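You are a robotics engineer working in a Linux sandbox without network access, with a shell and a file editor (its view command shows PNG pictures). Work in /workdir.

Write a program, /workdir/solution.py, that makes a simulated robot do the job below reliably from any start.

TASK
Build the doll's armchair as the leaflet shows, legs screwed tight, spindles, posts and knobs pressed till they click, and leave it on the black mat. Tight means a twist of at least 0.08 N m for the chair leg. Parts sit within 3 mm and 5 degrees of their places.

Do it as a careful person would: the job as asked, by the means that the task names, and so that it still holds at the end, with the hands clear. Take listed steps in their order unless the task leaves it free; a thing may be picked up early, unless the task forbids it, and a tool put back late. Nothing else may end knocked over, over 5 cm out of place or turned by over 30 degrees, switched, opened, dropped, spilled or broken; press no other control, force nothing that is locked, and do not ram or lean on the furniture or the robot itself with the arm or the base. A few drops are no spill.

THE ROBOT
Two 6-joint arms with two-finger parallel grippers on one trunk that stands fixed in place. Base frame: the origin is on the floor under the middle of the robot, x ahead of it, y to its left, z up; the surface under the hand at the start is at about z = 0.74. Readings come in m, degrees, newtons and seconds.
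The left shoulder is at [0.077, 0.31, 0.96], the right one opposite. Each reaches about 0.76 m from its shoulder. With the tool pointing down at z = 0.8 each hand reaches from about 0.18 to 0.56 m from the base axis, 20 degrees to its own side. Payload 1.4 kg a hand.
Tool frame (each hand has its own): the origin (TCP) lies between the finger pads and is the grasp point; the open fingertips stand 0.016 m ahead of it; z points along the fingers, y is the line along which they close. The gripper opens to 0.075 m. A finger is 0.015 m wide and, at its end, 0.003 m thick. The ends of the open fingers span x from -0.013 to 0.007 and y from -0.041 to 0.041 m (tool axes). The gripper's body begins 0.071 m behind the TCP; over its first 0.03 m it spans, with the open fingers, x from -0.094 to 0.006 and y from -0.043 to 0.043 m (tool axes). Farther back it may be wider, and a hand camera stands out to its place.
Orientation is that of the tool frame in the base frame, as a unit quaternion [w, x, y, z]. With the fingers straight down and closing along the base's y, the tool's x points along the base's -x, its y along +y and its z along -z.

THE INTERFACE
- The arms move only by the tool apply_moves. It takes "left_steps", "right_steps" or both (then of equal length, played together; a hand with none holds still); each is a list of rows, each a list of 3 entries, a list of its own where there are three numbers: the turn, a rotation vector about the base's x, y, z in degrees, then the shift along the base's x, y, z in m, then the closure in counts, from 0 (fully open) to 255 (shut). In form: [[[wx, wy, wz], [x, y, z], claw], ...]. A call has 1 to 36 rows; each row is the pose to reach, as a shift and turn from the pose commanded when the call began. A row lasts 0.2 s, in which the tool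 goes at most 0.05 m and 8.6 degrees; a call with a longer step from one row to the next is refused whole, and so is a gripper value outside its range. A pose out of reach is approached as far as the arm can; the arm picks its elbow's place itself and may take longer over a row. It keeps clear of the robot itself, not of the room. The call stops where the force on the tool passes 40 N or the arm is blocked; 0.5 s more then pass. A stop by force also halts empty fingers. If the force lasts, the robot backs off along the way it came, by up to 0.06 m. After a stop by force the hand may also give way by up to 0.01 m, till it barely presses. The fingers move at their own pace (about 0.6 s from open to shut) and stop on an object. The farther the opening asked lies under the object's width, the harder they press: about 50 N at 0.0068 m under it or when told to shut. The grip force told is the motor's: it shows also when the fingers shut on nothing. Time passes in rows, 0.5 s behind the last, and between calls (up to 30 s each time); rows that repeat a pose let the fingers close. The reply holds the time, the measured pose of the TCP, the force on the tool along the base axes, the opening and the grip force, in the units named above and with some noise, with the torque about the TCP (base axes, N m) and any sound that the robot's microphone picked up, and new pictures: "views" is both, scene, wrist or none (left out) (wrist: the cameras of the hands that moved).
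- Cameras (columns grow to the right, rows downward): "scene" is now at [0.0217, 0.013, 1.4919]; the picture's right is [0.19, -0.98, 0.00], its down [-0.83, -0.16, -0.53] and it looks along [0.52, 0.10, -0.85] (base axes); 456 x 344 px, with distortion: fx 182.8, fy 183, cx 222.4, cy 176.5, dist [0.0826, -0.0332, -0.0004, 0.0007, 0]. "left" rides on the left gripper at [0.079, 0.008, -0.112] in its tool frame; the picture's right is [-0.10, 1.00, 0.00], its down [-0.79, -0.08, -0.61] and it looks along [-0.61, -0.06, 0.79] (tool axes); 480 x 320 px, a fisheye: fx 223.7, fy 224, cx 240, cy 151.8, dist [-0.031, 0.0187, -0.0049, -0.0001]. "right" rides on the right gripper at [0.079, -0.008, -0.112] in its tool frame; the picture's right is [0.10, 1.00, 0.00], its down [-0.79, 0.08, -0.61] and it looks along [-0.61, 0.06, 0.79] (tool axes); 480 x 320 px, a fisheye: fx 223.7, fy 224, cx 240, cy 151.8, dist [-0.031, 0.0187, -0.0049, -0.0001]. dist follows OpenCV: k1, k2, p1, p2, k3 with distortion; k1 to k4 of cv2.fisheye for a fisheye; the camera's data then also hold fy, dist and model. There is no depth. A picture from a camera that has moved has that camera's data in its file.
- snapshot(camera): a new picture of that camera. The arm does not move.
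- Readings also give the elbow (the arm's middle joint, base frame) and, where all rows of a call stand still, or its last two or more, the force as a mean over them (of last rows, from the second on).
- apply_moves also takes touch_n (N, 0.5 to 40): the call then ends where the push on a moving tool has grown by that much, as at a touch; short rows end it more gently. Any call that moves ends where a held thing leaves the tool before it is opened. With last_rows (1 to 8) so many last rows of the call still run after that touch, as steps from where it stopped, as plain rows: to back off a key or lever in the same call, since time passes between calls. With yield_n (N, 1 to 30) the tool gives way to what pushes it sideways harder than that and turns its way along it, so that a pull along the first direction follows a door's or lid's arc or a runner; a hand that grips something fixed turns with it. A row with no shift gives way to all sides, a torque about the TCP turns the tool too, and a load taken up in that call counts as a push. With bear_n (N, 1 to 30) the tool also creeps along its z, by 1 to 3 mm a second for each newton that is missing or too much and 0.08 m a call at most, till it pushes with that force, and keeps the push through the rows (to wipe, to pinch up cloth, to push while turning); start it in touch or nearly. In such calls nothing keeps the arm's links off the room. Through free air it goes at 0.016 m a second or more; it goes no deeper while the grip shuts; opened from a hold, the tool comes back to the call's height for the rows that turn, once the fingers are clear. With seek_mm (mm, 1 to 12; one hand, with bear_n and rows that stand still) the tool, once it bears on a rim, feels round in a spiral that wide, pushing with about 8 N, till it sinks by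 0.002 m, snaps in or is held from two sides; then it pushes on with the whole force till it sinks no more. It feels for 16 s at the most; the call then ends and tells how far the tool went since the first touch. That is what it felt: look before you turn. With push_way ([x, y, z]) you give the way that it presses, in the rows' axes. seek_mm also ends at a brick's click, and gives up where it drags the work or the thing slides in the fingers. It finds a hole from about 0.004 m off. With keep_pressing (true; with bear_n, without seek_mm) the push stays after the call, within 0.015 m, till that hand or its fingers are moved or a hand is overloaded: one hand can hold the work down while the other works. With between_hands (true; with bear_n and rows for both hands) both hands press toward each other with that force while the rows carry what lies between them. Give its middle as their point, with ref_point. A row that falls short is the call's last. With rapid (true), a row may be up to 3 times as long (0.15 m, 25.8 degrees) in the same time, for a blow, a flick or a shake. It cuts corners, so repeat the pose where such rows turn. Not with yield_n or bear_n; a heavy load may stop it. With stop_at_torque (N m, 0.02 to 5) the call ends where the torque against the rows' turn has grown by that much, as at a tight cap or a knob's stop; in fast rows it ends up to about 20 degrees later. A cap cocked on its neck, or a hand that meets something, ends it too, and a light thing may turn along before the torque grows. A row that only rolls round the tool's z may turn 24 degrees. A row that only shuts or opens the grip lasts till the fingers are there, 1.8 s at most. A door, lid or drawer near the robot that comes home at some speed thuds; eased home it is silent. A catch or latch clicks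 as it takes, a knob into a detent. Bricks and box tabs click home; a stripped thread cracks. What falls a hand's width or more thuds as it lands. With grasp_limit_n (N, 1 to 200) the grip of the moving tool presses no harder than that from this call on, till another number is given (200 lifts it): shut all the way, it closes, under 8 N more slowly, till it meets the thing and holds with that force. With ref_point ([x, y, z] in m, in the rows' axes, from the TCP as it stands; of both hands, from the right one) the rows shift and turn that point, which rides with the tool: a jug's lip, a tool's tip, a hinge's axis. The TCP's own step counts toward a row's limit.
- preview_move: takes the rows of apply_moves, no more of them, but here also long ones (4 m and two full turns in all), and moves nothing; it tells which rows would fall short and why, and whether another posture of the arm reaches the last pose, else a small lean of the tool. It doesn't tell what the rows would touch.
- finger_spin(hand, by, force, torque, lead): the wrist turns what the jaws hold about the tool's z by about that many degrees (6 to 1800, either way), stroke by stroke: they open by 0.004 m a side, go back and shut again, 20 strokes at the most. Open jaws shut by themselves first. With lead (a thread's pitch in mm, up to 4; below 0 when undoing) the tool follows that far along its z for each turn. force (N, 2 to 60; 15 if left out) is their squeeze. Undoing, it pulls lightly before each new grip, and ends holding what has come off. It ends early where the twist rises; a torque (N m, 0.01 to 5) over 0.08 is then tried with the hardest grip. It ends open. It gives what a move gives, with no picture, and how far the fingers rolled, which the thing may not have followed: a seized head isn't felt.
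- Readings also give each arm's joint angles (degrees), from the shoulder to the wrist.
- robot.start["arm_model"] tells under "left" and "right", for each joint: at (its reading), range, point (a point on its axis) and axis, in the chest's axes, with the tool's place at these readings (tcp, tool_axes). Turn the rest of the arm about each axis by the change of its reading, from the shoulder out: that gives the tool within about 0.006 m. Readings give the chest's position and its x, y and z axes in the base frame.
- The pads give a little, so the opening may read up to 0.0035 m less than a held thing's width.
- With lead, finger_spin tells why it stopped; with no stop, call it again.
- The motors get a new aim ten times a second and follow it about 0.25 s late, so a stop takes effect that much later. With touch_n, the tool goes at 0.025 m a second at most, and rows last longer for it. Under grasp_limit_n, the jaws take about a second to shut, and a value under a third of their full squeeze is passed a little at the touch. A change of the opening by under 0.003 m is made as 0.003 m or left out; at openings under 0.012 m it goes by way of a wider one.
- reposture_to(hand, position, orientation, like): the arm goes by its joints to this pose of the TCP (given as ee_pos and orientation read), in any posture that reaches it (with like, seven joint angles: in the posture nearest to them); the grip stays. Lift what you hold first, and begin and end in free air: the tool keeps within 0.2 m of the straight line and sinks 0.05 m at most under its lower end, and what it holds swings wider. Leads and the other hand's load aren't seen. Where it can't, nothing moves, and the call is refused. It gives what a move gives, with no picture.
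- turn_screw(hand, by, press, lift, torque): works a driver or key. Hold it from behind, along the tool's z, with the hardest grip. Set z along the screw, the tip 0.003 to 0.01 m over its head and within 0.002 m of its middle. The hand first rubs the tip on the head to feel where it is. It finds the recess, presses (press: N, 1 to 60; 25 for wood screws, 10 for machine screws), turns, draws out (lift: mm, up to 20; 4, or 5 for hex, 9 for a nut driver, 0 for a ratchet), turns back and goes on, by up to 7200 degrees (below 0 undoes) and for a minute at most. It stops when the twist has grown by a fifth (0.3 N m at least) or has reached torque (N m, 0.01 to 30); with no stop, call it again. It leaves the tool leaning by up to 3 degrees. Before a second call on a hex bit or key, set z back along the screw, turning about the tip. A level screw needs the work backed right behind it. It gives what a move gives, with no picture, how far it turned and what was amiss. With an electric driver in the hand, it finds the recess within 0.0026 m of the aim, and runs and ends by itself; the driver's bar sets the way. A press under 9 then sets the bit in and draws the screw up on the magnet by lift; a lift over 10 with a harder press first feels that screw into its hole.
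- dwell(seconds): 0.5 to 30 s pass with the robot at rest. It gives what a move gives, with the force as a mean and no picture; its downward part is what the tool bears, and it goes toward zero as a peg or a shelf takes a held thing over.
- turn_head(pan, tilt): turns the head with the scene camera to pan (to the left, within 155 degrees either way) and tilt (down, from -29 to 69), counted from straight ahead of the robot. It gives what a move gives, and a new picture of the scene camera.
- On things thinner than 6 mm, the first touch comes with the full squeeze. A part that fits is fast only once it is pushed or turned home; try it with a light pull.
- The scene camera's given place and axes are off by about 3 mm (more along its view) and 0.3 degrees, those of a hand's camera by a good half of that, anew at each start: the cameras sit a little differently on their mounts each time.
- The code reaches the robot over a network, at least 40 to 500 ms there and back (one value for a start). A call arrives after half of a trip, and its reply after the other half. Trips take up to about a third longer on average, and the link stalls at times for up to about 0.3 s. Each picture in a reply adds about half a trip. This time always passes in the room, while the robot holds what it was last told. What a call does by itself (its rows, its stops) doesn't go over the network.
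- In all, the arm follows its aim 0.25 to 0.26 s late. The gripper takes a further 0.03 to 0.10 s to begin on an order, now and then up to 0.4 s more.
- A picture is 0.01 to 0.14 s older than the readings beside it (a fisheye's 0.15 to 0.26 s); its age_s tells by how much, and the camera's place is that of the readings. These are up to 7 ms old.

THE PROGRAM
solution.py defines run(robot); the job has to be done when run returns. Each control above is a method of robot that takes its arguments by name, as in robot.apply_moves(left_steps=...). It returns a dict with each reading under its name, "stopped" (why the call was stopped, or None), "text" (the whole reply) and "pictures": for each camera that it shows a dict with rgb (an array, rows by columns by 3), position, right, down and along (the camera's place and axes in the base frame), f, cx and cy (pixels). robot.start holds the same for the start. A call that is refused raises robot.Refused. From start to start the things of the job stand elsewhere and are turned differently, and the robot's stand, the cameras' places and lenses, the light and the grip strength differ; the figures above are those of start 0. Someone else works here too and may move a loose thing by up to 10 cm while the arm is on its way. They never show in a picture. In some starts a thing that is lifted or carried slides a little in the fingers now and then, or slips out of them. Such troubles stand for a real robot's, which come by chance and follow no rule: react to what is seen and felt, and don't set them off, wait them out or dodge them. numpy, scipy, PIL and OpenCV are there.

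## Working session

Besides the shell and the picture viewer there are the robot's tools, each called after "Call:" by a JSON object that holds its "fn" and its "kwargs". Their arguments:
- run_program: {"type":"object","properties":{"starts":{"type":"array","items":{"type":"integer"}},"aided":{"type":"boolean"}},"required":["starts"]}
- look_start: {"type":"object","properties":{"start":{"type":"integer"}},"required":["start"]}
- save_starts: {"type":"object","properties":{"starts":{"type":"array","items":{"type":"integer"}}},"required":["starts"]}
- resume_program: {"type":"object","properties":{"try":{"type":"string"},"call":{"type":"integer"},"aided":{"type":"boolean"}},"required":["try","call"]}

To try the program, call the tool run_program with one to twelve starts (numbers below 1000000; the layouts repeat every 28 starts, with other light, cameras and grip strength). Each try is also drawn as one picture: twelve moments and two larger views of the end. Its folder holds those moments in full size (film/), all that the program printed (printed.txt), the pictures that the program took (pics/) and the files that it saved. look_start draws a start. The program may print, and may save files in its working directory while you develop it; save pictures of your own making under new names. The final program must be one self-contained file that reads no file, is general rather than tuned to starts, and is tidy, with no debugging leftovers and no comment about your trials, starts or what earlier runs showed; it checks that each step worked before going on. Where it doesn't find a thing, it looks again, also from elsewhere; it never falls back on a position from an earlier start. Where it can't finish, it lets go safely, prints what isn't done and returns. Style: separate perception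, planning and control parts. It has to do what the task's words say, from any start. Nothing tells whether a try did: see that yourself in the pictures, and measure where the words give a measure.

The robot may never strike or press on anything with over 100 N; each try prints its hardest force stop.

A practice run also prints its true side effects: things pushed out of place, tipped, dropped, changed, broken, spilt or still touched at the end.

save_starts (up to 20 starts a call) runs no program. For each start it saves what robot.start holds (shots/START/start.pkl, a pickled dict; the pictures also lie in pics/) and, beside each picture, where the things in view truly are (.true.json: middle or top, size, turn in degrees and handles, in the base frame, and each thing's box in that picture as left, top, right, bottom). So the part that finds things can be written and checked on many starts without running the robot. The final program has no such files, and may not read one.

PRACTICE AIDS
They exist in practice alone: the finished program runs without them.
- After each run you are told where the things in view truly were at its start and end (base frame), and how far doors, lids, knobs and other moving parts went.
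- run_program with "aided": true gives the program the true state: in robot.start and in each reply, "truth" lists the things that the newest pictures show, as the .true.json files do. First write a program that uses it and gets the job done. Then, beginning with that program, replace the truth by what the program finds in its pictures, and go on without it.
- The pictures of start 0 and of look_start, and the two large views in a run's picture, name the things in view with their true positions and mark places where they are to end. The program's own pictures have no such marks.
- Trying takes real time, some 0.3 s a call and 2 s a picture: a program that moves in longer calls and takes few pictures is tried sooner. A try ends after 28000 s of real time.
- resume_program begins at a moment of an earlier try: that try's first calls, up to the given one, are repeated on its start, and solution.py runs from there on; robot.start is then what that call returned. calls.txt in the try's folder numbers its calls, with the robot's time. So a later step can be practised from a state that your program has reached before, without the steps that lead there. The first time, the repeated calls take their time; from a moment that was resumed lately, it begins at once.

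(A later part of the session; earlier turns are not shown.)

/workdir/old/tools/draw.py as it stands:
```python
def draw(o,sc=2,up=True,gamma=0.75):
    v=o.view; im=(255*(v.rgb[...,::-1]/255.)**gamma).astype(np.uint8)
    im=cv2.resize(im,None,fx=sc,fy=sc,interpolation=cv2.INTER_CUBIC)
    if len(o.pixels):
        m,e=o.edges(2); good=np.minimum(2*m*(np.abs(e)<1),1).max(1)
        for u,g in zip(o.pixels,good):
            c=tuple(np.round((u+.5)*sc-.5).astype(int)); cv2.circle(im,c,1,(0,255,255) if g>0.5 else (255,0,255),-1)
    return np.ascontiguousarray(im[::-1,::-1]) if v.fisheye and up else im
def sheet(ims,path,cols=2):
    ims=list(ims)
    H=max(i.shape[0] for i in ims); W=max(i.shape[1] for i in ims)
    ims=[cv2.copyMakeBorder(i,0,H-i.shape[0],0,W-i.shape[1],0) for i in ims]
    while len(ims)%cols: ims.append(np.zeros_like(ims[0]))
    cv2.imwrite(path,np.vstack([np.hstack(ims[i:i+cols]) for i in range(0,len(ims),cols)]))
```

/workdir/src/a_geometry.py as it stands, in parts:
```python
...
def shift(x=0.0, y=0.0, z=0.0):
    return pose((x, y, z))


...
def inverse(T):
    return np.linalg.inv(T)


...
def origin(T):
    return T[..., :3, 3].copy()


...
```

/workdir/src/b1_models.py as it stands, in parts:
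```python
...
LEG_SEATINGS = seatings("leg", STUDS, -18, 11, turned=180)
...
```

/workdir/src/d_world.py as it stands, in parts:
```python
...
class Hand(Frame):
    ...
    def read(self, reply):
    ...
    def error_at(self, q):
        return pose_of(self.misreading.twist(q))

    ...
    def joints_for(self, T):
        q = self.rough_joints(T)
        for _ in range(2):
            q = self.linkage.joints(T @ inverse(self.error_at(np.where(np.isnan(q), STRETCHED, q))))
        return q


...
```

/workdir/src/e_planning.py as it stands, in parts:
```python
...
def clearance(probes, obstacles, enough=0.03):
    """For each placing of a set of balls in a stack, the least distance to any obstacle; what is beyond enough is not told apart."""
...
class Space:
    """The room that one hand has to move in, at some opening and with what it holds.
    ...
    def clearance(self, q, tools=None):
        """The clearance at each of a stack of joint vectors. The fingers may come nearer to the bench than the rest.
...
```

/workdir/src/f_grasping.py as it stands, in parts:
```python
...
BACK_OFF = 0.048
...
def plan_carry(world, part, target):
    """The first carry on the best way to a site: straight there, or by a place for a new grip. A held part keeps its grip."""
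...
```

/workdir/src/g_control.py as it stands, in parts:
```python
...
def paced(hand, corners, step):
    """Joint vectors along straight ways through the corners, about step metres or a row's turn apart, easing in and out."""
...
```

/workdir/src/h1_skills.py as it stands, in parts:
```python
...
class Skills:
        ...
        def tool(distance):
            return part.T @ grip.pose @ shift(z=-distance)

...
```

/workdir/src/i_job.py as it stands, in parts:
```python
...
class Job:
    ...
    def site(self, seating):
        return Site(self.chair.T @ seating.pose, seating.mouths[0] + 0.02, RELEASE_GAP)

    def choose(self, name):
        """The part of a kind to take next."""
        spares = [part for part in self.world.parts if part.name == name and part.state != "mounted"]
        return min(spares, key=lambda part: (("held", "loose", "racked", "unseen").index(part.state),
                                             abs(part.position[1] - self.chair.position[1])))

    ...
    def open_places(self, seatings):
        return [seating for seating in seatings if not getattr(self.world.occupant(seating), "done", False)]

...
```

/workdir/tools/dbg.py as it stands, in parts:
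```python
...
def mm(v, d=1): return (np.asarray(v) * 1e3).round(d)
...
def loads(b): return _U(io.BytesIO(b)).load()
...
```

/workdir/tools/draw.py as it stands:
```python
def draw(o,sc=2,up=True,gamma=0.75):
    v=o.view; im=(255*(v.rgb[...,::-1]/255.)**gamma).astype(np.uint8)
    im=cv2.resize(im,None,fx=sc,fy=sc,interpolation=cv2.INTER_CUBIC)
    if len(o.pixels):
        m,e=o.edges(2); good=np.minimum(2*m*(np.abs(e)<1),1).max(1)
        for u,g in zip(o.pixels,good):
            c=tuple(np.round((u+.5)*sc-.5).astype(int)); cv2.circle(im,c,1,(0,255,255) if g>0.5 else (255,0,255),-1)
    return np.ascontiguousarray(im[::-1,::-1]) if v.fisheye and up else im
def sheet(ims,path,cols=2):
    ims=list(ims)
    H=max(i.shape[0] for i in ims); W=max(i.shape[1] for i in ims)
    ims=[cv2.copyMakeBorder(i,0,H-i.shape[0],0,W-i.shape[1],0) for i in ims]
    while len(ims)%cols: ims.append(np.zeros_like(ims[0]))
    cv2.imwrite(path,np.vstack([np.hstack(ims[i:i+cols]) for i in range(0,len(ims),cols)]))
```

```bash
cd /workdir && cat src/i_job.py src/e_planning.py; cat tools/L.sh
```

```text
# ======================================================================================
# The job.
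# ======================================================================================

ATTEMPTS = 6


class Job:
    def __init__(self, rig):
        self.rig, self.world, self.chair = rig, rig.world, rig.world.chair
        self.finder, self.fitter = Finder(rig), Fitter(rig)

    def persist(self, step, *arguments):
        """Do a step. After any trouble, sort things out and go on with it."""
        trouble = None
        for hand in self.world.hands:
            hand.shunned, hand.wariness = [], 0.0
        for part in self.world.parts:
            part.elusive = False
        for _ in range(ATTEMPTS):
            try:
                if trouble:
                    self.recover(trouble)
                return step(*arguments)
            except (Stuck, ValueError) as error:
                print("Trouble:", error)
                trouble = error
        raise Stuck(str(trouble))

    def recover(self, trouble):
        """Get the empty hands clear, and find again what has gone astray."""
        lost = [trouble.part] if isinstance(trouble, Lost) else []
        for hand in self.world.hands:
            hand.shunned.append(hand.q)
            self.rig.exert(hand)
            if hand.held is self.chair or hand.held and hand.width < EMPTY_WIDTH:
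                lost.append(hand.held)
                self.let_go(hand)
            elif not hand.held and self.rig.servos[hand].claw == claw_for(0):
                self.rig.set_opening(hand, max(hand.width + 2 * FINGER_GAP, 0.03))
        places = {part: part.middle for part in lost}
        if self.chair in lost:
            self.finder.spot_chair()
        for hand in self.world.hands:
            if not hand.held and Space(self.world, hand).clearance(hand.q[None])[0] < ROUTE_MARGIN:
                self.fitter.withdraw(hand)
        for part, place in places.items():
            self.finder.find_again(part)
            part.elusive = length(part.middle - place) < 0.004

    def let_go(self, hand):
        """Open a hand where what it holds cannot fall: on the chair, on the mat, or where it was taken from."""
        part = hand.held
        if any(part is self.world.occupant(seating) for seating in LEG_SEATINGS + sum(UPPER_SEATINGS, [])):
            self.fitter.release(part, RELEASE_GAP, self.chair)
        elif hand.width < EMPTY_WIDTH:
            self.fitter.release(part, 2 * FINGER_GAP)
        elif part is self.chair:
            landed = hovering(self.world, pose(rotation=part.T[:3, :3]), carry(part.T, CHAIR_MIDDLE))
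            with contextlib.suppress(Stuck):
                self.fitter.glide(hand, landed @ inverse(part.local), step=0.004, free=False)
            self.fitter.release(part, 2 * FINGER_GAP)
        else:
            self.fitter.put_down(part, part.taken_from)

    def site(self, seating):
        return Site(self.chair.T @ seating.pose, seating.mouths[0] + 0.02, RELEASE_GAP)

    def choose(self, name):
        """The part of a kind to take next."""
        spares = [part for part in self.world.parts if part.name == name and part.state != "mounted"]
        return min(spares, key=lambda part: (("held", "loose", "racked", "unseen").index(part.state),
                                             abs(part.position[1] - self.chair.position[1])))

    def set_down(self, part, place):
        self.fitter.put_down(part, place)
        self.finder.find_again(part)

    def bring(self, part, seating):
        """Get a part into a hand that can fit it, by way of the bench if that needs a new grip."""
        if part.state == "unseen":
            self.finder.find(part)
        for _ in range(8):
            move = plan_carry(self.world, part, self.site(seating))
            if part.state != "held":
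                self.fitter.pick_up(part, move)
            elif move.last:
                return move
            else:
                self.set_down(part, move.target.pose)
        raise Stuck(f"no good grip on the {part.name}")

    def mount(self, seating):
        """Fit a part to a place on the chair. If one is on its way there already, go on with that."""
        part = self.world.occupant(seating)
        if part is None:
            part = self.choose(seating.name)
            self.fitter.present(part, self.bring(part, seating), seating)
        elif part.state == "mounted" and part.name != "leg" and not part.done:
            self.fitter.take_as_planned(part, plan_carry(self.world, part, self.site(seating)))
        if part.state == "held":
            self.fitter.insert(part, seating)
        if part.name == "leg" and not part.done:
            self.fitter.screw(part, seating)

    def open_places(self, seatings):
        return [seating for seating in seatings if not getattr(self.world.occupant(seating), "done", False)]

    def mount_all(self, seatings):
        """Fill some places of one kind, working towards the side that the parts come from."""
        while places := self.open_places(seatings):
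            foot = self.world.hand_for(places[0].name).linkage.foot
            self.persist(self.mount, max(places, key=lambda seating: length(origin(self.chair.T @ seating.pose) - foot)))

    def clear_ground(self):
        """Move the loose parts that the chair would hem in."""
        for part in sorted(self.world.parts[1:], key=lambda part: part.state != "held"):
            if part.state == "loose" and (move := plan_clearing(self.world, part)):
                self.fitter.pick_up(part, move)
            if part.state == "held":
                move = plan_clearing(self.world, part)
                self.set_down(part, move.target.pose if move else part.taken_from)

    def stand_chair(self, is_done):
        for _ in range(5):
            if is_done():
                return
            turnover = plan_turnover(self.world)
            if turnover.tipped:
                self.fitter.stand_up(turnover)
            else:
                self.fitter.carry_by_leg(turnover)
        raise Stuck("the chair cannot be stood on the mat")

    def get_ready(self):
        self.finder.survey()
        self.persist(self.finder.find_chair)
        self.try_to(self.finder.find_loose_parts)

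    def try_to(self, step, *arguments):
        """Do a step that only makes the later ones easier."""
        try:
            self.persist(step, *arguments)
        except Stuck:
            self.clear_away()

    def assemble(self):
        self.try_to(self.clear_ground)
        self.mount_all(LEG_SEATINGS)
        self.try_to(self.finder.find_loose_parts, True)
        self.try_to(self.clear_ground)
        self.persist(self.stand_chair, lambda: self.chair.T[2, 2] > 0.9)
        self.try_to(self.stand_chair, self.world.stands_on_mat)
        for seatings in UPPER_SEATINGS:
            self.mount_all(seatings)
        self.clear_away()
        self.persist(self.fitter.look, ["scene"], self.chair)

    def clear_away(self):
        """Let go of everything and park the hands."""
        for hand in self.world.hands:
            with contextlib.suppress(Stuck):
                self.rig.exert(hand)
                if hand.held:
                    self.let_go(hand)
            with contextlib.suppress(Stuck):
                if self.rig.servos[hand].claw == claw_for(0) and not hand.held:
                    self.rig.set_opening(hand, hand.width + 2 * FINGER_GAP)
                if Space(self.world, hand).clearance(hand.q[None])[0] < ROUTE_MARGIN:
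                    self.fitter.withdraw(hand)
                self.fitter.park(hand)

    def left_undone(self):
        undone = [f"{len(places)} x {places[0].name}" for seatings in [LEG_SEATINGS] + UPPER_SEATINGS
                  if (places := self.open_places(seatings))]
        return undone + ["standing the chair on the mat"] * (not self.world.stands_on_mat())


def run(robot):
    job = Job(Rig(robot, World(robot.start)))
    try:
        job.get_ready()
        job.assemble()
    except Stuck as trouble:
        print("Giving up:", trouble)
    finally:
        job.clear_away()
    undone = job.left_undone()
    print("Not done: " + ", ".join(undone) if undone else "The chair is built and stands on the mat.")


# ======================================================================================
# Planning: clearances and routes.
# ======================================================================================

ROUTE_MARGIN = 0.015
SELF_MARGIN = 0.005
PEDESTAL_MARGINS = (0.01, 0.01, 0.002)
JOINT_LEVERS = vec(0.45, 0.45, 0.35, 0.28, 0.22, 0.12)


class Stuck(Exception):
    """A step cannot be done, or did not work."""


class NoWay(Stuck):
    """No free way to a pose was found."""


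def clearance(probes, obstacles, enough=0.03):
    """For each placing of a set of balls in a stack, the least distance to any obstacle; what is beyond enough is not told apart."""
    least = np.full(len(probes), enough)
    if not probes.size:
        return least
    middles = probes[:, np.r_[probes[0, :, :3].argmin(0), probes[0, :, :3].argmax(0)], :3].mean(1)
    radius = (np.linalg.norm(probes[0, :, :3] - middles[0], axis=-1) + probes[0, :, 3]).max()
    for thing in obstacles:
        near = np.flatnonzero(thing.clearance(middles) < radius + enough)
        if len(near):
            least[near] = np.minimum(least[near], (thing.clearance(probes[near, :, :3]) - probes[near, :, 3]).min(1))
    return least


class Space:
    """The room that one hand has to move in, at some opening and with what it holds.

    Unless others are given, the other hand counts where it is now. With bare, the load is left out.
    """

    def __init__(self, world, hand, width=None, ignoring=(), others=None, bare=False):
        self.hand, self.pedestal = hand, world.pedestal
        width = hand.width if width is None else width
        load = world.assembly(hand.held) if hand.held else []
        things = world.surroundings() + (world.other(hand).things if others is None else others)
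        self.floor = [world.mat, world.border]
        self.obstacles = [thing for thing in things if thing not in [*load, *ignoring, *self.floor, world.bench, world.pedestal]]
        self.obstacles += [Thing("neighbours", NEIGHBOURS, np.eye(4), parent=world.station), Thing("pedestal", PEDESTAL, shift(SELF_MARGIN))]
        fingers, housing, camera = (np.vstack([carry_probes(thing.local, thing.probes) for thing in things])
                                    for things in np.split(np.array(hand.body(None, hand.q, width)[:4]), (2, 3)))
        for group in (fingers, housing, camera):
            group[:, 3] += 0.03 * np.maximum(np.linalg.norm(group[:, :3], axis=1) - 0.02, 0)
        self.groups = [fingers, housing, camera] + [carry_probes(inverse(hand.T) @ part.T, part.probes) for part in load if not bare]
        self.error = hand.error_at(hand.q)

    def clearance(self, q, tools=None):
        """The clearance at each of a stack of joint vectors. The fingers may come nearer to the bench than the rest.

        The robot keeps its distance from its pedestal by where it reads the hand to be, so that counts as well.
        """
        frames = self.hand.linkage.links(q)
        tools = frames[-1] @ self.error if tools is None else tools
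        stacks = [carry_probes(tools, group) for group in self.groups]
        stacks += [carry_probes(frames[joint] @ place, shapes[0].probes[:-16:6]) for joint, place, shapes in LINKS[1:]]
        over_bench = [clearance(stack, self.floor) for stack in stacks]
        over_bench[0] += 0.005 * (over_bench[0] > -0.0005)
        on_upper_arm = carry_probes(inverse(frames[1]) @ tools, self.groups[2])
        own = clearance(on_upper_arm, [Thing("link", LINKS[0][2], np.eye(4))], 0.03 + 2 * SELF_MARGIN) - 2 * SELF_MARGIN
        as_read = [clearance(carry_probes(frames[-1], group), [self.pedestal], 0.07) - margin - self.hand.wariness
                   for group, margin in zip(self.groups, PEDESTAL_MARGINS)]
        return np.min(over_bench + as_read + [own] + [clearance(stack, self.obstacles) for stack in stacks], axis=0)

    def clearance_at(self, tools):
        """The clearance at each of a stack of true tool poses; negative where the arm cannot get there."""
        q = self.hand.joints_for(tools)
        return np.where(leeway(q) > 1, self.clearance(np.nan_to_num(q), tools), -1.0)

    def withdrawal(self, T):
        """A pose straight back from T, in the plane of the pads, where the hand is well clear; None if there is none."""
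        distances, angles = np.arange(0, 0.091, 0.0075), np.radians(vec(0, 25, 50, 75, -25))
        ways = T @ np.array([[shift(d * math.sin(a), 0, -d * math.cos(a)) for d in distances] for a in angles])
        room = self.clearance_at(ways.reshape(-1, 4, 4)).reshape(ways.shape[:2])
        free = np.minimum.accumulate(room[:, 1:], axis=1) > np.clip(room[0, 0] - 0.001, -0.003, 0.002)
        merit = np.minimum(room, ROUTE_MARGIN)[:, 1:] - 0.05 * np.abs(distances[1:] - 0.05) - 0.002 * np.abs(angles)[:, None]
        return ways[:, 1:][free][merit[free].argmax()] if free.any() else None

    def passes(self, a, b, room_a, room_b):
        """Whether the straight way between two joint vectors is free. Near its ends it may be as tight as they are."""
        span = length(np.radians(b - a) * JOINT_LEVERS)
        share = np.linspace(0, 1, int(span / 0.012) + 3)[1:-1]
        needed = np.minimum(ROUTE_MARGIN, np.minimum(room_a + 0.1 * span * share, room_b + 0.1 * span * (1 - share))) - 0.002
        return all((self.clearance(a + np.outer(share[i::3], b - a)) > needed[i::3]).all() for i in range(min(3, len(share))))

    def waypoints(self, start, goal, count):
        """Postures above and around the straight way."""
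        random = np.random.default_rng(count)
        share = np.clip(random.uniform(-0.3, 1.3, (count, 1)), 0, 1)
        tools = self.hand.linkage.tool(start + share * (goal - start) + random.normal(0, 1, (count, 6)) * count / 25)
        tools[:, :3, 3] += random.uniform((-0.1, -0.06, 0), (0.03, 0.06, 0.3), (count, 3)) * random.uniform(0.2, 1, (count, 1))
        q = self.hand.linkage.joints(tools)
        q[:, 3:] = np.clip(q[:, 3:], JOINT_LIMITS[3:, 0] + 6, JOINT_LIMITS[3:, 1] - 6)
        return q[leeway(q) > 4]

    def blocked_near(self, end, room, nodes):
        """For each of some joint vectors, whether the straight way to it from an end of a route is blocked right at that end."""
        spans, steps = np.linalg.norm(np.radians(nodes - end) * JOINT_LEVERS, axis=1), (0.012, 0.03, 0.06)
        return np.any([self.clearance(end + np.minimum(step / spans, 1)[:, None] * (nodes - end))
                       < min(ROUTE_MARGIN, room + 0.1 * step) - 0.002 for step in steps], axis=0)

    def route(self, goal):
        """Joint vectors that lead to the goal on free straight ways."""
        ends = np.array([self.hand.q, goal])
        end_room = self.clearance(ends)
        if self.passes(*ends, *end_room):
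            return [goal]
        for count in (100, 400):
            vias = self.waypoints(*ends, count)
            room = self.clearance(vias)
            nodes, room = np.vstack([ends, vias[room > ROUTE_MARGIN]]), np.r_[end_room, room[room > ROUTE_MARGIN]]
            cost = np.linalg.norm(np.radians(nodes[:, None] - nodes) * JOINT_LEVERS, axis=-1) + 0.02
            cost += 0.5 * (np.maximum(1.0 - origin(self.hand.linkage.tool(nodes))[:, 2], 0) + 4 * (0.03 - room))
            cost[0, 2:][self.blocked_near(ends[0], room[0], nodes[2:])] = np.inf
            cost[2:, 1][self.blocked_near(ends[1], room[1], nodes[2:])] = np.inf
            cost[0, 1], free = np.inf, set()
            for _ in range(count // 2):
                way = cheapest_way(cost, 0, 1)
                if way is None:
                    break
                for a, b in zip(way, way[1:]):
                    if (a, b) not in free and not self.passes(nodes[a], nodes[b], room[a], room[b]):
                        cost[a, b] = np.inf
                        cost[:, b] += 0.03 * (b != 1)
                        cost[a] += 0.03 * (a != 0)
                        break
                    free.add((a, b))
                else:
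                    return list(nodes[way[1:]])
        raise NoWay(f"no free way for the {self.hand.side} hand")


def cheapest_way(cost, start, goal):
    total, before = dijkstra(np.where(np.isfinite(cost), cost, 0), indices=start, return_predecessors=True)
    if not np.isfinite(total[goal]):
        return None
    way = [goal]
    while way[0] != start:
        way.insert(0, before[way[0]])
    return way
L () 
{ 
    grep -a "^\[" runs/$1/printed.txt | awk -F'[][ ]' -v a=$2 -v b=$3 '$2>=a && $2<=b' | grep -av "\] apply_moves stops so far: [0-9]*$" | sed 's/hand out of reach, approached as far as the arm can//; s/ w[0-9]*\]/]/' | cut -c1-${4:-200}
}
```

```bash
cd /workdir && . tools/L.sh; L 020_start109 305 324 230; echo; L 020_start109 690 704 230; cat tools/dbg.py | head -80
```

```text
[305 763s] left [0.2411 0.1224 0.8203] q [-49.  14. 128.  35.  -1.   7.] lag [-0.8  0.7 -0.4  0.5 -0.5  2.4] F [0.8 0.3 2.8] M [-0.04  0.01  0.34] w 21.4 miss [ 0.5 -1.  -0.5] [-0.3 -0.1  2.3]
[306 763s] look 0.84/561 | l  r[-0.05  0.12  0.07] t[0.7 0.4 0.2] | seat 0.82 r[ 0.01  0.01 -1.2 ] t[-1.6 -1.5 -0. ]
[307 765s] left [0.239  0.1248 0.8201] q [-51.  13. 129.  35.  -1.  18.] lag [-0.5  0.1 -0.3  0.3 -0.6  1.8] F [ 3.3 -1.5  4.2] M [0.07 0.16 0.2 ] w 21.4 miss [-1.7  0.9 -0.8] [0.1 0.  1.4]
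[308 765s] look 0.86/543 | l  r[-0.01 -0.09  0.07] t[ 0.   0.8 -0.2] | seat 0.84 r[ 0.04 -0.01  5.91] t[ 4.1  5.2 -0.1]
[310 772s] left [0.2374 0.1256 0.8873] q [-51.   5. 121.  51.  -1.  18.] lag [ 0.2  0.4 -1.5  0.5 -0.3  0.3] F [-0.4  0.3 -1.4] M [-0.03 -0.03 -0.02] w 39.4 miss [-2.   0.8 -0.9] [-0.   0.1 -0.3]
[310 772s] ##  screwed 1104.0 seat loose [0.323 0.138 0.752] x-40 z[-0. -0. -1.]
[310 772s] CHECKPOINT ## mounted leg
[314 780s] look 0.75/323 | l  r[ 0.51  0.16 -0.13] t[ 0.2 -3.9 -0.8] | leg 0.08 r[ 0.13  0.   -0.  ] t[-0.  -0.1  0. ]
[314 780s] look 0.91/312 | l  r[ 0.48  0.15 -0.14] t[ 0.2 -4.  -0.7] | leg 0.79 r[-4.2   0.39 -0.  ] t[ 0.  -0.1  1. ]
[315 783s] left [0.4504 0.453  0.8532] q [27. 28. 98. 33. -8. -4.] lag [ 1.8  3.5  0.7 -2.   4.7  1.8] F [-1.  -7.5  8.3] M [0.14 0.22 0.08] w 41.6 miss [ 14.7 -24.1  19. ] [-4.1 -3.8 -1.9]
[316 783s] look 0.91/296 | l  r[0.14 0.14 0.01] t[ 0.1 -1.5 -0.4] | leg 0.84 r[-0.4   0.21 -0.  ] t[-0.2 -0.2  0.5]
[317 787s] left [0.4581 0.453  0.84  ] q [27. 30. 98. 31. -9. -5.] lag [ 1.4  5.5  0.8 -3.7  5.6  1.5] F [-3.7 -8.7 16. ] M [0.48 0.35 0.1 ] w 41.3 miss [ 15.1 -26.2  33.1] [-4.2 -4.3 -1.6]
[320 791s] apply_moves stopped in row 2 (left hand): the force on the tool passed its limit at 46 N (the readings are from after the stop); the commanded pose is now the measured one
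[320 791s]   settle False [ 19.3 -33.9  27.9]
[321 792s] ## TROUBLE the leg is not where it should be check_grip < take < take_as_planned < pick_up < bring < mount < persist

[691 1696s] look 0.95/212 | l  r[-0.05 -0.03 -0.03] t[-0.3  0.3  0.2]
[691 1696s] identify 0.95 arm loose [0.499 0.174 0.747] x90 z[0. 0. 1.]
[694 1700s] look 0.95/205 | l  r[0.04 0.05 0.04] t[ 0.3 -0.1 -0.1]
[694 1700s] identify 0.96 arm loose [0.499 0.174 0.747] x90 z[0. 0. 1.]
[694 1700s] ##  inspect [0.498 0.175 0.747] True arm loose [0.499 0.174 0.747] x90 z[0. 0. 1.]
[697 1717s] apply_moves stopped in row 26 (right hand): the force on the tool passed its limit at 40 N (the readings are from after the stop); the commanded pose is now the measured one
[697 1717s] ## TROUBLE the right hand was stopped: stopped in row 26 (right hand): the force on the tool passed its limit at 40 N (the readings are from after the stop); the commanded pose is now the measured one check < travel < 
[700 1723s] right [ 0.5574 -0.074   0.924 ] q [ 18.  39.  72.  33.  34. -38.] lag [-0.6 -0.7 -0.   0.9  1.3 -0.9] F [ 5.2  1.5 -0.1] M [-0.01 -0.04 -0.06] w 28.5 miss [-1.6  2.  -5.5] [-0.3  0.4 -0.1]
[703 1732s] look 0.92/526 | r  r[-0.27 -0.04  0.06] t[ 1.6 -0.3  0.9] | arm 0.91 r[ 0.   -0.06 -0.07] t[ 0.1  0.1 -0.1]
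[704 1735s] right [0.4996 0.1443 0.7744] q [ 39.  70.  49.  23.  36. -38.] lag [ 0.2  0.3  0.3 -0.3 -0.1  0. ] F [-5.2 -4.5  0.9] M [ 0.01 -0.02  0.07] w 45.4 miss [ 0.9 -0.3 -1.1] [-0.1  0.2 -0. ]

# ---------------------------------------------------------------- development hooks
import pickle, time, io, base64, os, sys, traceback
np.set_printoptions(precision=4, suppress=True, linewidth=220)
DBG = dict(n=0, t0=time.time(), log=[], looks=0, t=0.0)
def mm(v, d=1): return (np.asarray(v) * 1e3).round(d)
def tw(T): t = twist_of(T); return f"r{np.degrees(t[:3]).round(2)} t{mm(t[3:])}"
def say(*a): print(f"[{DBG['n']} {DBG['t']:.0f}s w{time.time()-DBG['t0']:.0f}]", *a, flush=True)
STANDARD = ('time_s', 'left_', 'right_', 'chest', 'head pan', 'left joints', 'right joints')
_call = Rig.call
def call(self, control, **kw):
    DBG['n'] += 1
    r = _call(self, control, **kw)
    DBG['t'] = r.get('time_s', DBG['t']); DBG['reply'] = r
    extra = [l for l in r['text'].split('\n') if l and not l.startswith(STANDARD + ('stops so far',)) and control != 'snapshot']
    if extra: say(control, ' | '.join(extra))
    if control != 'snapshot':
        DBG['log'].append((DBG['n'], control, kw, {k: v for k, v in r.items() if k not in ('pictures', 'text')},
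            {h.side: (s.aim.copy(), h.q.copy(), s.load(h.q), s.sure) for h, s in self.servos.items()}))
    return r
Rig.call = call
def overlay(o, sc=2):
    v = o.view; im = (255 * (v.rgb[..., ::-1] / 255.) ** 0.75).astype(np.uint8)
    im = cv2.resize(im, None, fx=sc, fy=sc, interpolation=cv2.INTER_CUBIC)
    if len(o.pixels):
        m, e = o.edges(2); good = np.minimum(2 * m * (np.abs(e) < 1), 1).max(1)
        for u, g in zip(o.pixels, good):
            c = tuple(np.round((u + .5) * sc - .5).astype(int)); cv2.circle(im, c, 1, (0, 255, 255) if g > 0.5 else (255, 0, 255), -1)
    return np.ascontiguousarray(im[::-1, ::-1]) if v.fisheye else im[:640, :]
class _P(pickle.Pickler):
    def persistent_id(s, o):
        if isinstance(o, list) and id(o) in _SH: return ('shapes', _SH[id(o)])
        if isinstance(o, type) and globals().get(o.__name__) is o and o.__module__ == Frame.__module__: return ('class', o.__name__)
        if o is DBG.get('robot') and o is not None: return ('robot', '')
class _U(pickle.Unpickler):
    def persistent_load(s, p): return _SHN[p[1]] if p[0] == 'shapes' else globals()[p[1]] if p[0] == 'class' else DBG.get('robot')
_SHN = dict(SHAPES, MAT=MAT, BENCH=BENCH, BORDER=BENCH_BORDER, LEAFLET=LEAFLET, PEDESTAL=PEDESTAL, F1=FINGERS[1], F2=FINGERS[-1], HOUSING=HOUSING, CAMERA=CAMERA, **{f'L{i}': l[2] for i, l in enumerate(LINKS)})
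_SH = {id(v): k for k, v in _SHN.items()}
def dumps(o): f = io.BytesIO(); _P(f).dump(o); return f.getvalue()
def loads(b): return _U(io.BytesIO(b)).load()
def checkpoint(o, label):
    os.makedirs('ck', exist_ok=True); open(f"ck/{DBG['n']:04d}.pkl", 'wb').write(dumps((DBG['n'], o))); say('CHECKPOINT', label)
_track = World.track; _match = World.match
def match(self, views, hands, subjects):
    fr = hands + subjects; before = [f.local for f in fr]
    outs = _match(self, views, hands, subjects); DBG['outs'] = outs
    say('look', ' '.join('%.2f/%d' % o.support() for o in outs), *[f"| {getattr(f,'name',None) or f.side[0]} {'%.2f' % share_found(outs, self.assembly(f)) if f in subjects else ''} {tw(inverse(b)@f.local)}" for f, b in zip(fr, before)])
    return outs
def track(self, pictures, subjects=(), *a, **k):
    os.makedirs('look', exist_ok=True); name = f"look/{DBG['n']:04d}"
    open(name + '.pkl', 'wb').write(dumps((self, pictures, subjects)))
    r = _track(self, pictures, subjects, *a, **k)
    if DBG.get('outs'): cv2.imwrite(name + '.jpg', np.hstack([overlay(o) for o in DBG['outs']]))
    return r
World.track = track; World.match = match
def status(rig, h, T=None):
    s = rig.servos[h]
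    say(h.side, origin(h.T).round(4), 'q', h.q.round(0), 'lag', (s.aim - h.q - s.load(h.q)).round(1), 'F', h.force.round(1), 'M', h.torque, 'w', mm(h.width), '' if T is None else f"miss {mm(origin(h.T)-origin(T))} {rotvec_of(h.T[:3,:3]@T[:3,:3].T).round(1)}")
def develop(robot, fresh, body):
    DBG['robot'] = robot
    try:
        if STATE:
            DBG['n'], o = loads(base64.b64decode(STATE))
        else:
            o = fresh(robot)
        body(o)
    except Exception:
        traceback.print_exc(file=sys.stdout)
    finally:
        pickle.dump(DBG['log'], open('log.pkl', 'wb')); say('END')
```

```bash
cd /workdir && cat tools/lib.py tools/libd.py | head -80; cat > tools/t90.py <<'EOF'
import sys, pickle, numpy as np
np.set_printoptions(precision=1, suppress=True, linewidth=200)
run, a, b, side = sys.argv[1], int(sys.argv[2]), int(sys.argv[3]), sys.argv[4]
log = pickle.load(open(f'runs/{run}/log.pkl', 'rb'))
for n, c, kw, r, s in log:
    if a <= n <= b:
        rows = kw.get('left_steps') or kw.get('right_steps') or []
        aim, q, load, sure = s[side]
        print(n, c, [k for k in kw], len(rows), 't', r.get('time_s'), 'pos', np.array(r[side+'_ee_pos'])*1e3, 'q', q, 'aim-q', aim-q, sure, 'F', np.array(r[side+'_wrist_force']), 'w', r[side+'_gripper_width'], r.get('stopped'))
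EOF
python3 tools/t90.py 020_start109 309 321 left; python3 tools/t90.py 020_start109 694 700 right; ls runs/020_start109 runs/020_start109/look | head -20
```

```text
import pickle,time,glob,sys,os,json
for f in sorted(glob.glob('/workdir/src/*.py')): exec(compile(open(f).read(),f,'exec'))
exec(open('/workdir/tools/draw.py').read())
np.set_printoptions(precision=4, suppress=True, linewidth=200)
def hand_pose(r,h): return pose(r[h+'_ee_pos'],Rotation.from_quat(np.roll(r[h+'_orientation'],-1)).as_matrix())
def rectify(v,o,ex,ey,xr,yr,res=0.00025,grid=0.01,label=''):
    xs=np.arange(xr[0],xr[1],res); ys=np.arange(yr[1],yr[0],-res)
    P=vec(o)+xs[None,:,None]*vec(ex)+ys[:,None,None]*vec(ey)
    im=cv2.remap(v.rgb,v.project(P).astype(np.float32),None,cv2.INTER_CUBIC)
    im=np.ascontiguousarray((255*(np.clip(im[...,::-1],0,255)/255.)**0.7).astype(np.uint8)); ov=im.copy()
    for x in np.arange(math.ceil(xr[0]/grid),xr[1]/grid)*grid:
        u=int(round((x-xr[0])/res)); cv2.line(ov,(u,0),(u,len(ys)),(255,255,255)); cv2.putText(im,'%.0f'%(x*1e3),(u-8,10),0,0.33,(0,255,255))
    for y in np.arange(math.ceil(yr[0]/grid),yr[1]/grid)*grid:
        u=int(round((yr[1]-y)/res)); cv2.line(ov,(0,u),(len(xs),u),(255,255,255)); cv2.putText(im,'%.0f'%(y*1e3),(0,u+3),0,0.33,(0,255,255))
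    cv2.putText(im,label,(30,25),0,0.45,(0,0,255))
    return cv2.addWeighted(im,0.8,ov,0.2,0)
def side(v,foot,zr,w=0.02,res=0.00025,label=''):
    d=vec(foot)-v.position; ex=unit(vec(d[1],-d[0],0)); return rectify(v,foot,ex,(0,0,1),(-w,w),zr,res,0.01,label)
from scipy.spatial import cKDTree
def calibrate(P,free,build,iters=6,sig=2.0,verbose=True):
    """P: dict of params (mm). build(P)-> list of (frames,sighting); frames persist between builds."""
    P0=dict(P)
    for it in range(iters):
        H=np.eye(len(free))/sig**2; g=np.array([(P0[k]-P[k])/sig**2 for k in free]); tot=[]
        base=build(P)
        for frames,s in base:
            if frames:
                saved=[f.doubt for f in frames]; 
                for f in frames:
                    if not hasattr(f,'d0'): f.d0=f.doubt
                    f.doubt=f.d0*(1 if it==0 else 0.4)
                fit(frames,[s],3)
        outs=[Outline(*s,pitch=3) for _,s in base]
        cols=[[] for _ in base]
        for k in free:
            Q=dict(P); Q[k]+=0.01
            for n,(frames,s) in enumerate(build(Q)):
                o=outs[n]
                if not len(o.points): cols[n].append(np.zeros(0)); continue
                pts=np.vstack([carry(t.T,p) for t in s[1] for sh in t.shapes for p,_ in sh.outline(carry(inverse(t.T),s[0].position),3/s[0].focal[0])])
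                d,j=cKDTree(pts).query(o.points)
                cols[n].append(np.where(d<5e-5,((s[0].project(pts[j])-o.pixels)*o.normals).sum(1)/0.01,0))
        for n,(frames,s) in enumerate(base):
            o=outs[n]
            if not len(o.points): continue
            m,e=o.edges(4); sg=max(0.6,1.8-0.4*it); w=m*np.exp(-.5*(e/sg)**2); w/=w.sum(1,keepdims=True)+.15
            W=w.sum(1); r=(w*e).sum(1)/(W+1e-9); Jp=np.array(cols[n]).T; tot.append((W.sum(),(W*r*r).sum(),len(W)))
            if frames:
                Jf=np.hstack([b@f.d0 for b,f in zip(o.jacobian(frames),frames)]); A=Jf.T@(Jf*W[:,None])+np.eye(Jf.shape[1]); B=Jf.T@(Jp*W[:,None])
                H+=Jp.T@(Jp*W[:,None])-B.T@np.linalg.solve(A,B); g+=Jp.T@(W*r)-B.T@np.linalg.solve(A,Jf.T@(W*r))
            else: H+=Jp.T@(Jp*W[:,None]); g+=Jp.T@(W*r)
        d=np.linalg.solve(H,g)
        for k,x in zip(free,d): P[k]+=x
        t=np.sum(tot,0); print(it,'share %.3f rms %.3f'%(t[0]/t[2],(t[1]/t[0])**.5))
    sd=np.sqrt(np.diag(np.linalg.inv(H)))
    if verbose: print(', '.join('%s=%.2f(%.2f)'%(k,P[k],s) for k,s in zip(free,sd)))
    return outs
exec(open('/workdir/tools/lib.py').read())
_src=open('/workdir/tools/dbg.py').read()
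exec(_src[:_src.index('STANDARD =')]); exec(_src[_src.index('def overlay'):_src.index('def checkpoint')])
def look(path): return loads(open(path,'rb').read())
def oldlook(f):
    w,pics,subj=look(f)
    for p in w.parts:
        p.shapes=SHAPES[p.name]
        if not hasattr(p,'turned'): p.turned,p.tight=0,False
    for h in w.hands: h.things=h.body(h,h.q,h.width)
    return w,pics,subj
def crop(v,c,half=0.03,size=160):
    d=unit(c-v.position); ex=unit(np.cross(d,vec(0,0,1))); ey=np.cross(ex,d); g=np.linspace(-half,half,size)
    P=c+g[None,:,None]*ex-g[:,None,None]*ey
    im=cv2.remap(v.rgb,v.project(P).astype(np.float32),None,cv2.INTER_CUBIC)
    return np.ascontiguousarray((255*(np.clip(im[...,::-1],0,255)/255.)**0.7).astype(np.uint8))
def sheet(ims,n,path):
    ims=list(ims)+[0*ims[0]]*(-len(ims)%n); cv2.imwrite(path,np.vstack([np.hstack(ims[i:i+n]) for i in range(0,len(ims),n)]))
309 apply_moves ['left_steps'] 4 t 767.7 pos [223.9 112.4 818.3] q [-51.2  13.1 129.1  34.6  -1.1  17.7] aim-q [-0.4  0.2 -0.3  0.1 -0.6  0.4] True F [ 0.9  0.6 -1. ] w 0.0394 None
310 apply_moves ['left_steps'] 17 t 772.0 pos [223.6 114.  885.3] q [-51.2   4.9 121.2  50.7  -1.1  18.1] aim-q [ 0.2  0.4 -1.5  0.5 -0.3  0.3] True F [-0.4  0.3 -1.4] w 0.0394 None
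311 apply_moves ['left_steps'] 20 t 777.3 pos [441.1 463.6 862.7] q [24.2 26.8 98.4 35.  -1.1 -5.7] aim-q [ 1.5  1.8  0.6 -0.9  2.8  0.3] True F [ 2.8 -4.3  4.2] w 0.039 None
312 apply_moves ['left_steps'] 3 t 778.8 pos [441.1 463.9 861.4] q [24.4 26.9 98.4 34.7 -1.6 -5.5] aim-q [ 1.2  1.7  0.5 -0.6  3.3  0.9] True F [ 0.9 -5.2  4.9] w 0.039 None
313 apply_moves ['left_steps'] 2 t 780.1 pos [441.4 463.  861.6] q [24.4 26.9 98.5 34.7 -2.  -5.5] aim-q [ 1.2  1.7  0.5 -0.5  3.7  0.9] True F [ 1.2 -5.4  4.5] w 0.0416 None
315 apply_moves ['left_steps'] 8 t 783.3 pos [444.5 465.5 856.7] q [26.9 28.  98.5 33.3 -8.3 -4.4] aim-q [ 1.8  3.5  0.7 -2.   4.7  1.8] True F [-1.  -7.5  8.3] w 0.0416 None
317 apply_moves ['left_steps'] 11 t 787.0 pos [453.2 464.9 843.7] q [26.8 30.3 98.3 30.8 -8.8 -5. ] aim-q [ 1.4  5.5  0.8 -3.7  5.6  1.5] True F [-3.7 -8.7 16. ] w 0.0413 None
318 apply_moves ['left_steps'] 2 t 788.3 pos [455.8 468.6 836.2] q [26.8 31.9 97.7 30.  -8.8 -5. ] aim-q [ 3.3  8.1  2.2 -5.7 10.9  3.3] True F [ -2.8 -15.2  27.1] w 0.0406 None
319 apply_moves ['left_steps'] 2 t 789.6 pos [455.9 471.3 829.2] q [26.9 33.  97.4 29.4 -8.3 -5. ] aim-q [ 5.1  9.6  3.8 -7.2 15.8  5.1] True F [ -0.2 -20.4  33.3] w 0.04 None
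320 apply_moves ['left_steps'] 2 t 790.7 pos [456.7 456.8 838.8] q [ 26.9  32.   97.4  31.1 -11.9  -6.3] aim-q [  6.9  12.2   5.4 -10.4  24.3   8.2] True F [-1.2 -3.3  4.8] w 0.0419 stopped in row 2 (left hand): the force on the tool passed its limit at 46 N (the readings are from after the stop); the commanded pose is now the measured one
321 apply_moves ['left_steps'] 2 t 792.3 pos [456.4 467.  833. ] q [26.9 32.5 97.3 30.2 -8.7 -5.9] aim-q [-0.2  0.1 -0.4  0.7 -3.3 -0.3] False F [ 0.2 -1.   0.7] w 0.0 None
695 apply_moves ['left_steps'] 21 t 1709.6 pos [ 215.6 -470.3 1029.3] q [-51.  -25.7 115.3  61.3   9.8 -19.2] aim-q [-0.3 -0.3  0.5  0.2  0.9 -0.4] True F [ 1.1 -1.8  0. ] w 0.0285 None
696 apply_moves ['left_steps'] 3 t 1711.1 pos [ 215.6 -470.3 1029.2] q [-51.  -25.7 115.3  61.3   9.8 -19.2] aim-q [-0.3 -0.3  0.5  0.2  0.9 -0.4] True F [ 0.9 -0.8  1.3] w 0.0285 None
697 apply_moves ['right_steps'] 30 t 1717.4 pos [567.6 -32.2 896.4] q [ 20.8  46.3  67.4  28.8  32.5 -34.6] aim-q [ 17.6  20.9 -13.5  -7.4   5.3  -5.5] True F [ 1.5  1.1 -0.1] w 0.0285 stopped in row 26 (right hand): the force on the tool passed its limit at 40 N (the readings are from after the stop); the commanded pose is now the measured one
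698 apply_moves ['left_steps'] 2 t 1718.7 pos [567.7 -32.4 896.3] q [ 20.8  46.3  67.4  28.8  32.6 -34.6] aim-q [-0.1  0.2  0.  -0.3  0.4 -0.2] False F [-0.1  0.9  1.1] w 0.0285 None
699 apply_moves ['right_steps'] 2 t 1720.1 pos [567.8 -32.5 896.3] q [ 20.8  46.3  67.3  28.8  32.6 -34.6] aim-q [-0.1  0.2  0.  -0.3  0.4 -0.2] False F [-0.2 -0.1 -0.8] w 0.0285 None
700 apply_moves ['right_steps'] 12 t 1723.4 pos [551.7 -68.8 926.2] q [ 17.8  39.1  72.4  33.2  34.2 -37.6] aim-q [-0.6 -0.7 -0.   0.9  1.3 -0.9] False F [ 5.2  1.5 -0.1] w 0.0285 None
runs/020_start109:
calls.txt
ck
film
film.png
log.pkl
look
pics
printed.txt
solution.py

runs/020_start109/look:
0004.pkl
0010.jpg
0010.pkl
0012.jpg
0012.pkl
0019.jpg
0019.pkl
0021.jpg
```

```bash
cd /workdir && export OMP_NUM_THREADS=1 && ls runs/020_start109/ck | head -30 && cat > tools/t91.py <<'EOF'
exec(open('/workdir/tools/libd.py').read())
n, job = loads(open('runs/020_start109/ck/0310.pkl','rb').read())
w = job.world
seating = job.open_places(LEG_SEATINGS)[0]
part = job.choose('leg')
move = plan_carry(w, part, job.site(seating))
hand = move.hand
part.local = part.local @ inverse(part.T) @ move.source.pose
T = part.T @ move.grip.pose @ shift(z=-BACK_OFF)
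print(hand.side, part.position, 'tool', origin(T), T[:3,2], 'gap', move.source.gap, 'width', hand.width)
goal = hand.joints_for(T); sp = Space(w, hand)
route = sp.route(goal); print(np.array(route).round(1), hand.q)
path = np.array(paced(hand, route, 0.04))
dense = np.vstack([np.linspace(a, b, 4)[:-1] for a, b in zip(path[-10:], path[-9:])]+[path[-1:]])
only = Space(w, hand); only.obstacles=[part]; only.floor=[]
for q, c, c2 in zip(dense, sp.clearance(dense), only.clearance(dense)): print(q.round(1), mm(origin(hand.linkage.tool(q) @ hand.error_at(q))), mm(c), mm(c2))
EOF
python3 tools/t91.py
```

```text
0038.pkl
0135.pkl
0222.pkl
0310.pkl
0419.pkl
0450.pkl
0478.pkl
0505.pkl
0530.pkl
0554.pkl
0584.pkl
0611.pkl
0639.pkl
0664.pkl
0740.pkl
0808.pkl
0865.pkl
0902.pkl
0968.pkl
left [0.4465 0.4761 0.746 ] tool [0.434  0.4688 0.852 ] [ 0.2239  0.1298 -0.9659] gap 0.009 width 0.0394
[[-14.7  13.6  93.9  50.5  -5.   13.2]
 [ 25.6  27.4  98.9  35.    1.4  -5. ]] [-51.162    4.8757 121.1908  50.7328  -1.1001  18.0778]
[-9.8 15.3 94.5 48.6 -4.2 11. ] [447.4 233.5 945.3] 30.0 30.0
[-8.3 15.8 94.7 48.  -3.9 10.3] [450.2 242.9 941.6] 30.0 30.0
[-6.8 16.3 94.9 47.4 -3.7  9.7] [452.7 252.4 937.8] 30.0 30.0
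[-5.4 16.8 95.1 46.9 -3.5  9. ] [455.  262.  934.1] 30.0 30.0
[-3.9 17.3 95.3 46.3 -3.2  8.3] [456.9 271.7 930.3] 30.0 30.0
[-2.4 17.8 95.4 45.7 -3.   7.6] [458.6 281.5 926.5] 30.0 30.0
[-0.9 18.3 95.6 45.2 -2.8  7. ] [460.  291.3 922.7] 30.0 30.0
[ 0.6 18.8 95.8 44.6 -2.5  6.3] [461.1 301.2 918.8] 30.0 30.0
[ 2.  19.3 96.  44.  -2.3  5.6] [461.9 311.1 915. ] 30.0 30.0
[ 3.5 19.8 96.2 43.5 -2.1  5. ] [462.4 321.1 911.2] 30.0 30.0
[ 5.  20.3 96.3 42.9 -1.8  4.3] [462.6 331.1 907.3] 30.0 30.0
[ 6.5 20.8 96.5 42.3 -1.6  3.6] [462.5 341.1 903.4] 30.0 30.0
[ 7.9 21.3 96.7 41.8 -1.4  3. ] [462.1 351.1 899.5] 30.0 30.0
[ 9.4 21.8 96.9 41.2 -1.1  2.3] [461.4 361.2 895.6] 30.0 30.0
[10.9 22.3 97.1 40.6 -0.9  1.6] [460.4 371.2 891.7] 30.0 30.0
[12.4 22.8 97.2 40.1 -0.7  1. ] [459.1 381.2 887.8] 30.0 30.0
[13.8 23.3 97.4 39.5 -0.4  0.3] [457.5 391.2 883.8] 30.0 30.0
[15.3 23.8 97.6 38.9 -0.2 -0.4] [455.6 401.1 879.9] 30.0 30.0
[16.8 24.4 97.8 38.4  0.  -1. ] [453.4 411.  875.9] 24.8 24.8
[18.3 24.9 98.  37.8  0.3 -1.7] [450.9 420.8 871.9] 17.9 17.9
[19.7 25.4 98.1 37.2  0.5 -2.4] [448.1 430.6 868. ] 14.1 14.1
[21.2 25.9 98.3 36.7  0.7 -3. ] [445.  440.3 864. ] 14.6 14.6
[22.2 26.2 98.4 36.3  0.9 -3.5] [442.8 446.7 861.3] 17.5 17.5
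[23.2 26.5 98.6 35.9  1.  -3.9] [440.5 453.1 858.7] 11.0 11.0
[24.2 26.9 98.7 35.5  1.2 -4.4] [438.  459.4 856. ] 6.2 6.2
[24.6 27.  98.7 35.4  1.3 -4.6] [436.7 462.6 854.6] 4.6 4.6
[25.1 27.2 98.8 35.2  1.4 -4.8] [435.4 465.7 853.3] 3.3 3.3
[25.6 27.4 98.9 35.   1.4 -5. ] [434.  468.8 852. ] 3.0 3.0
```

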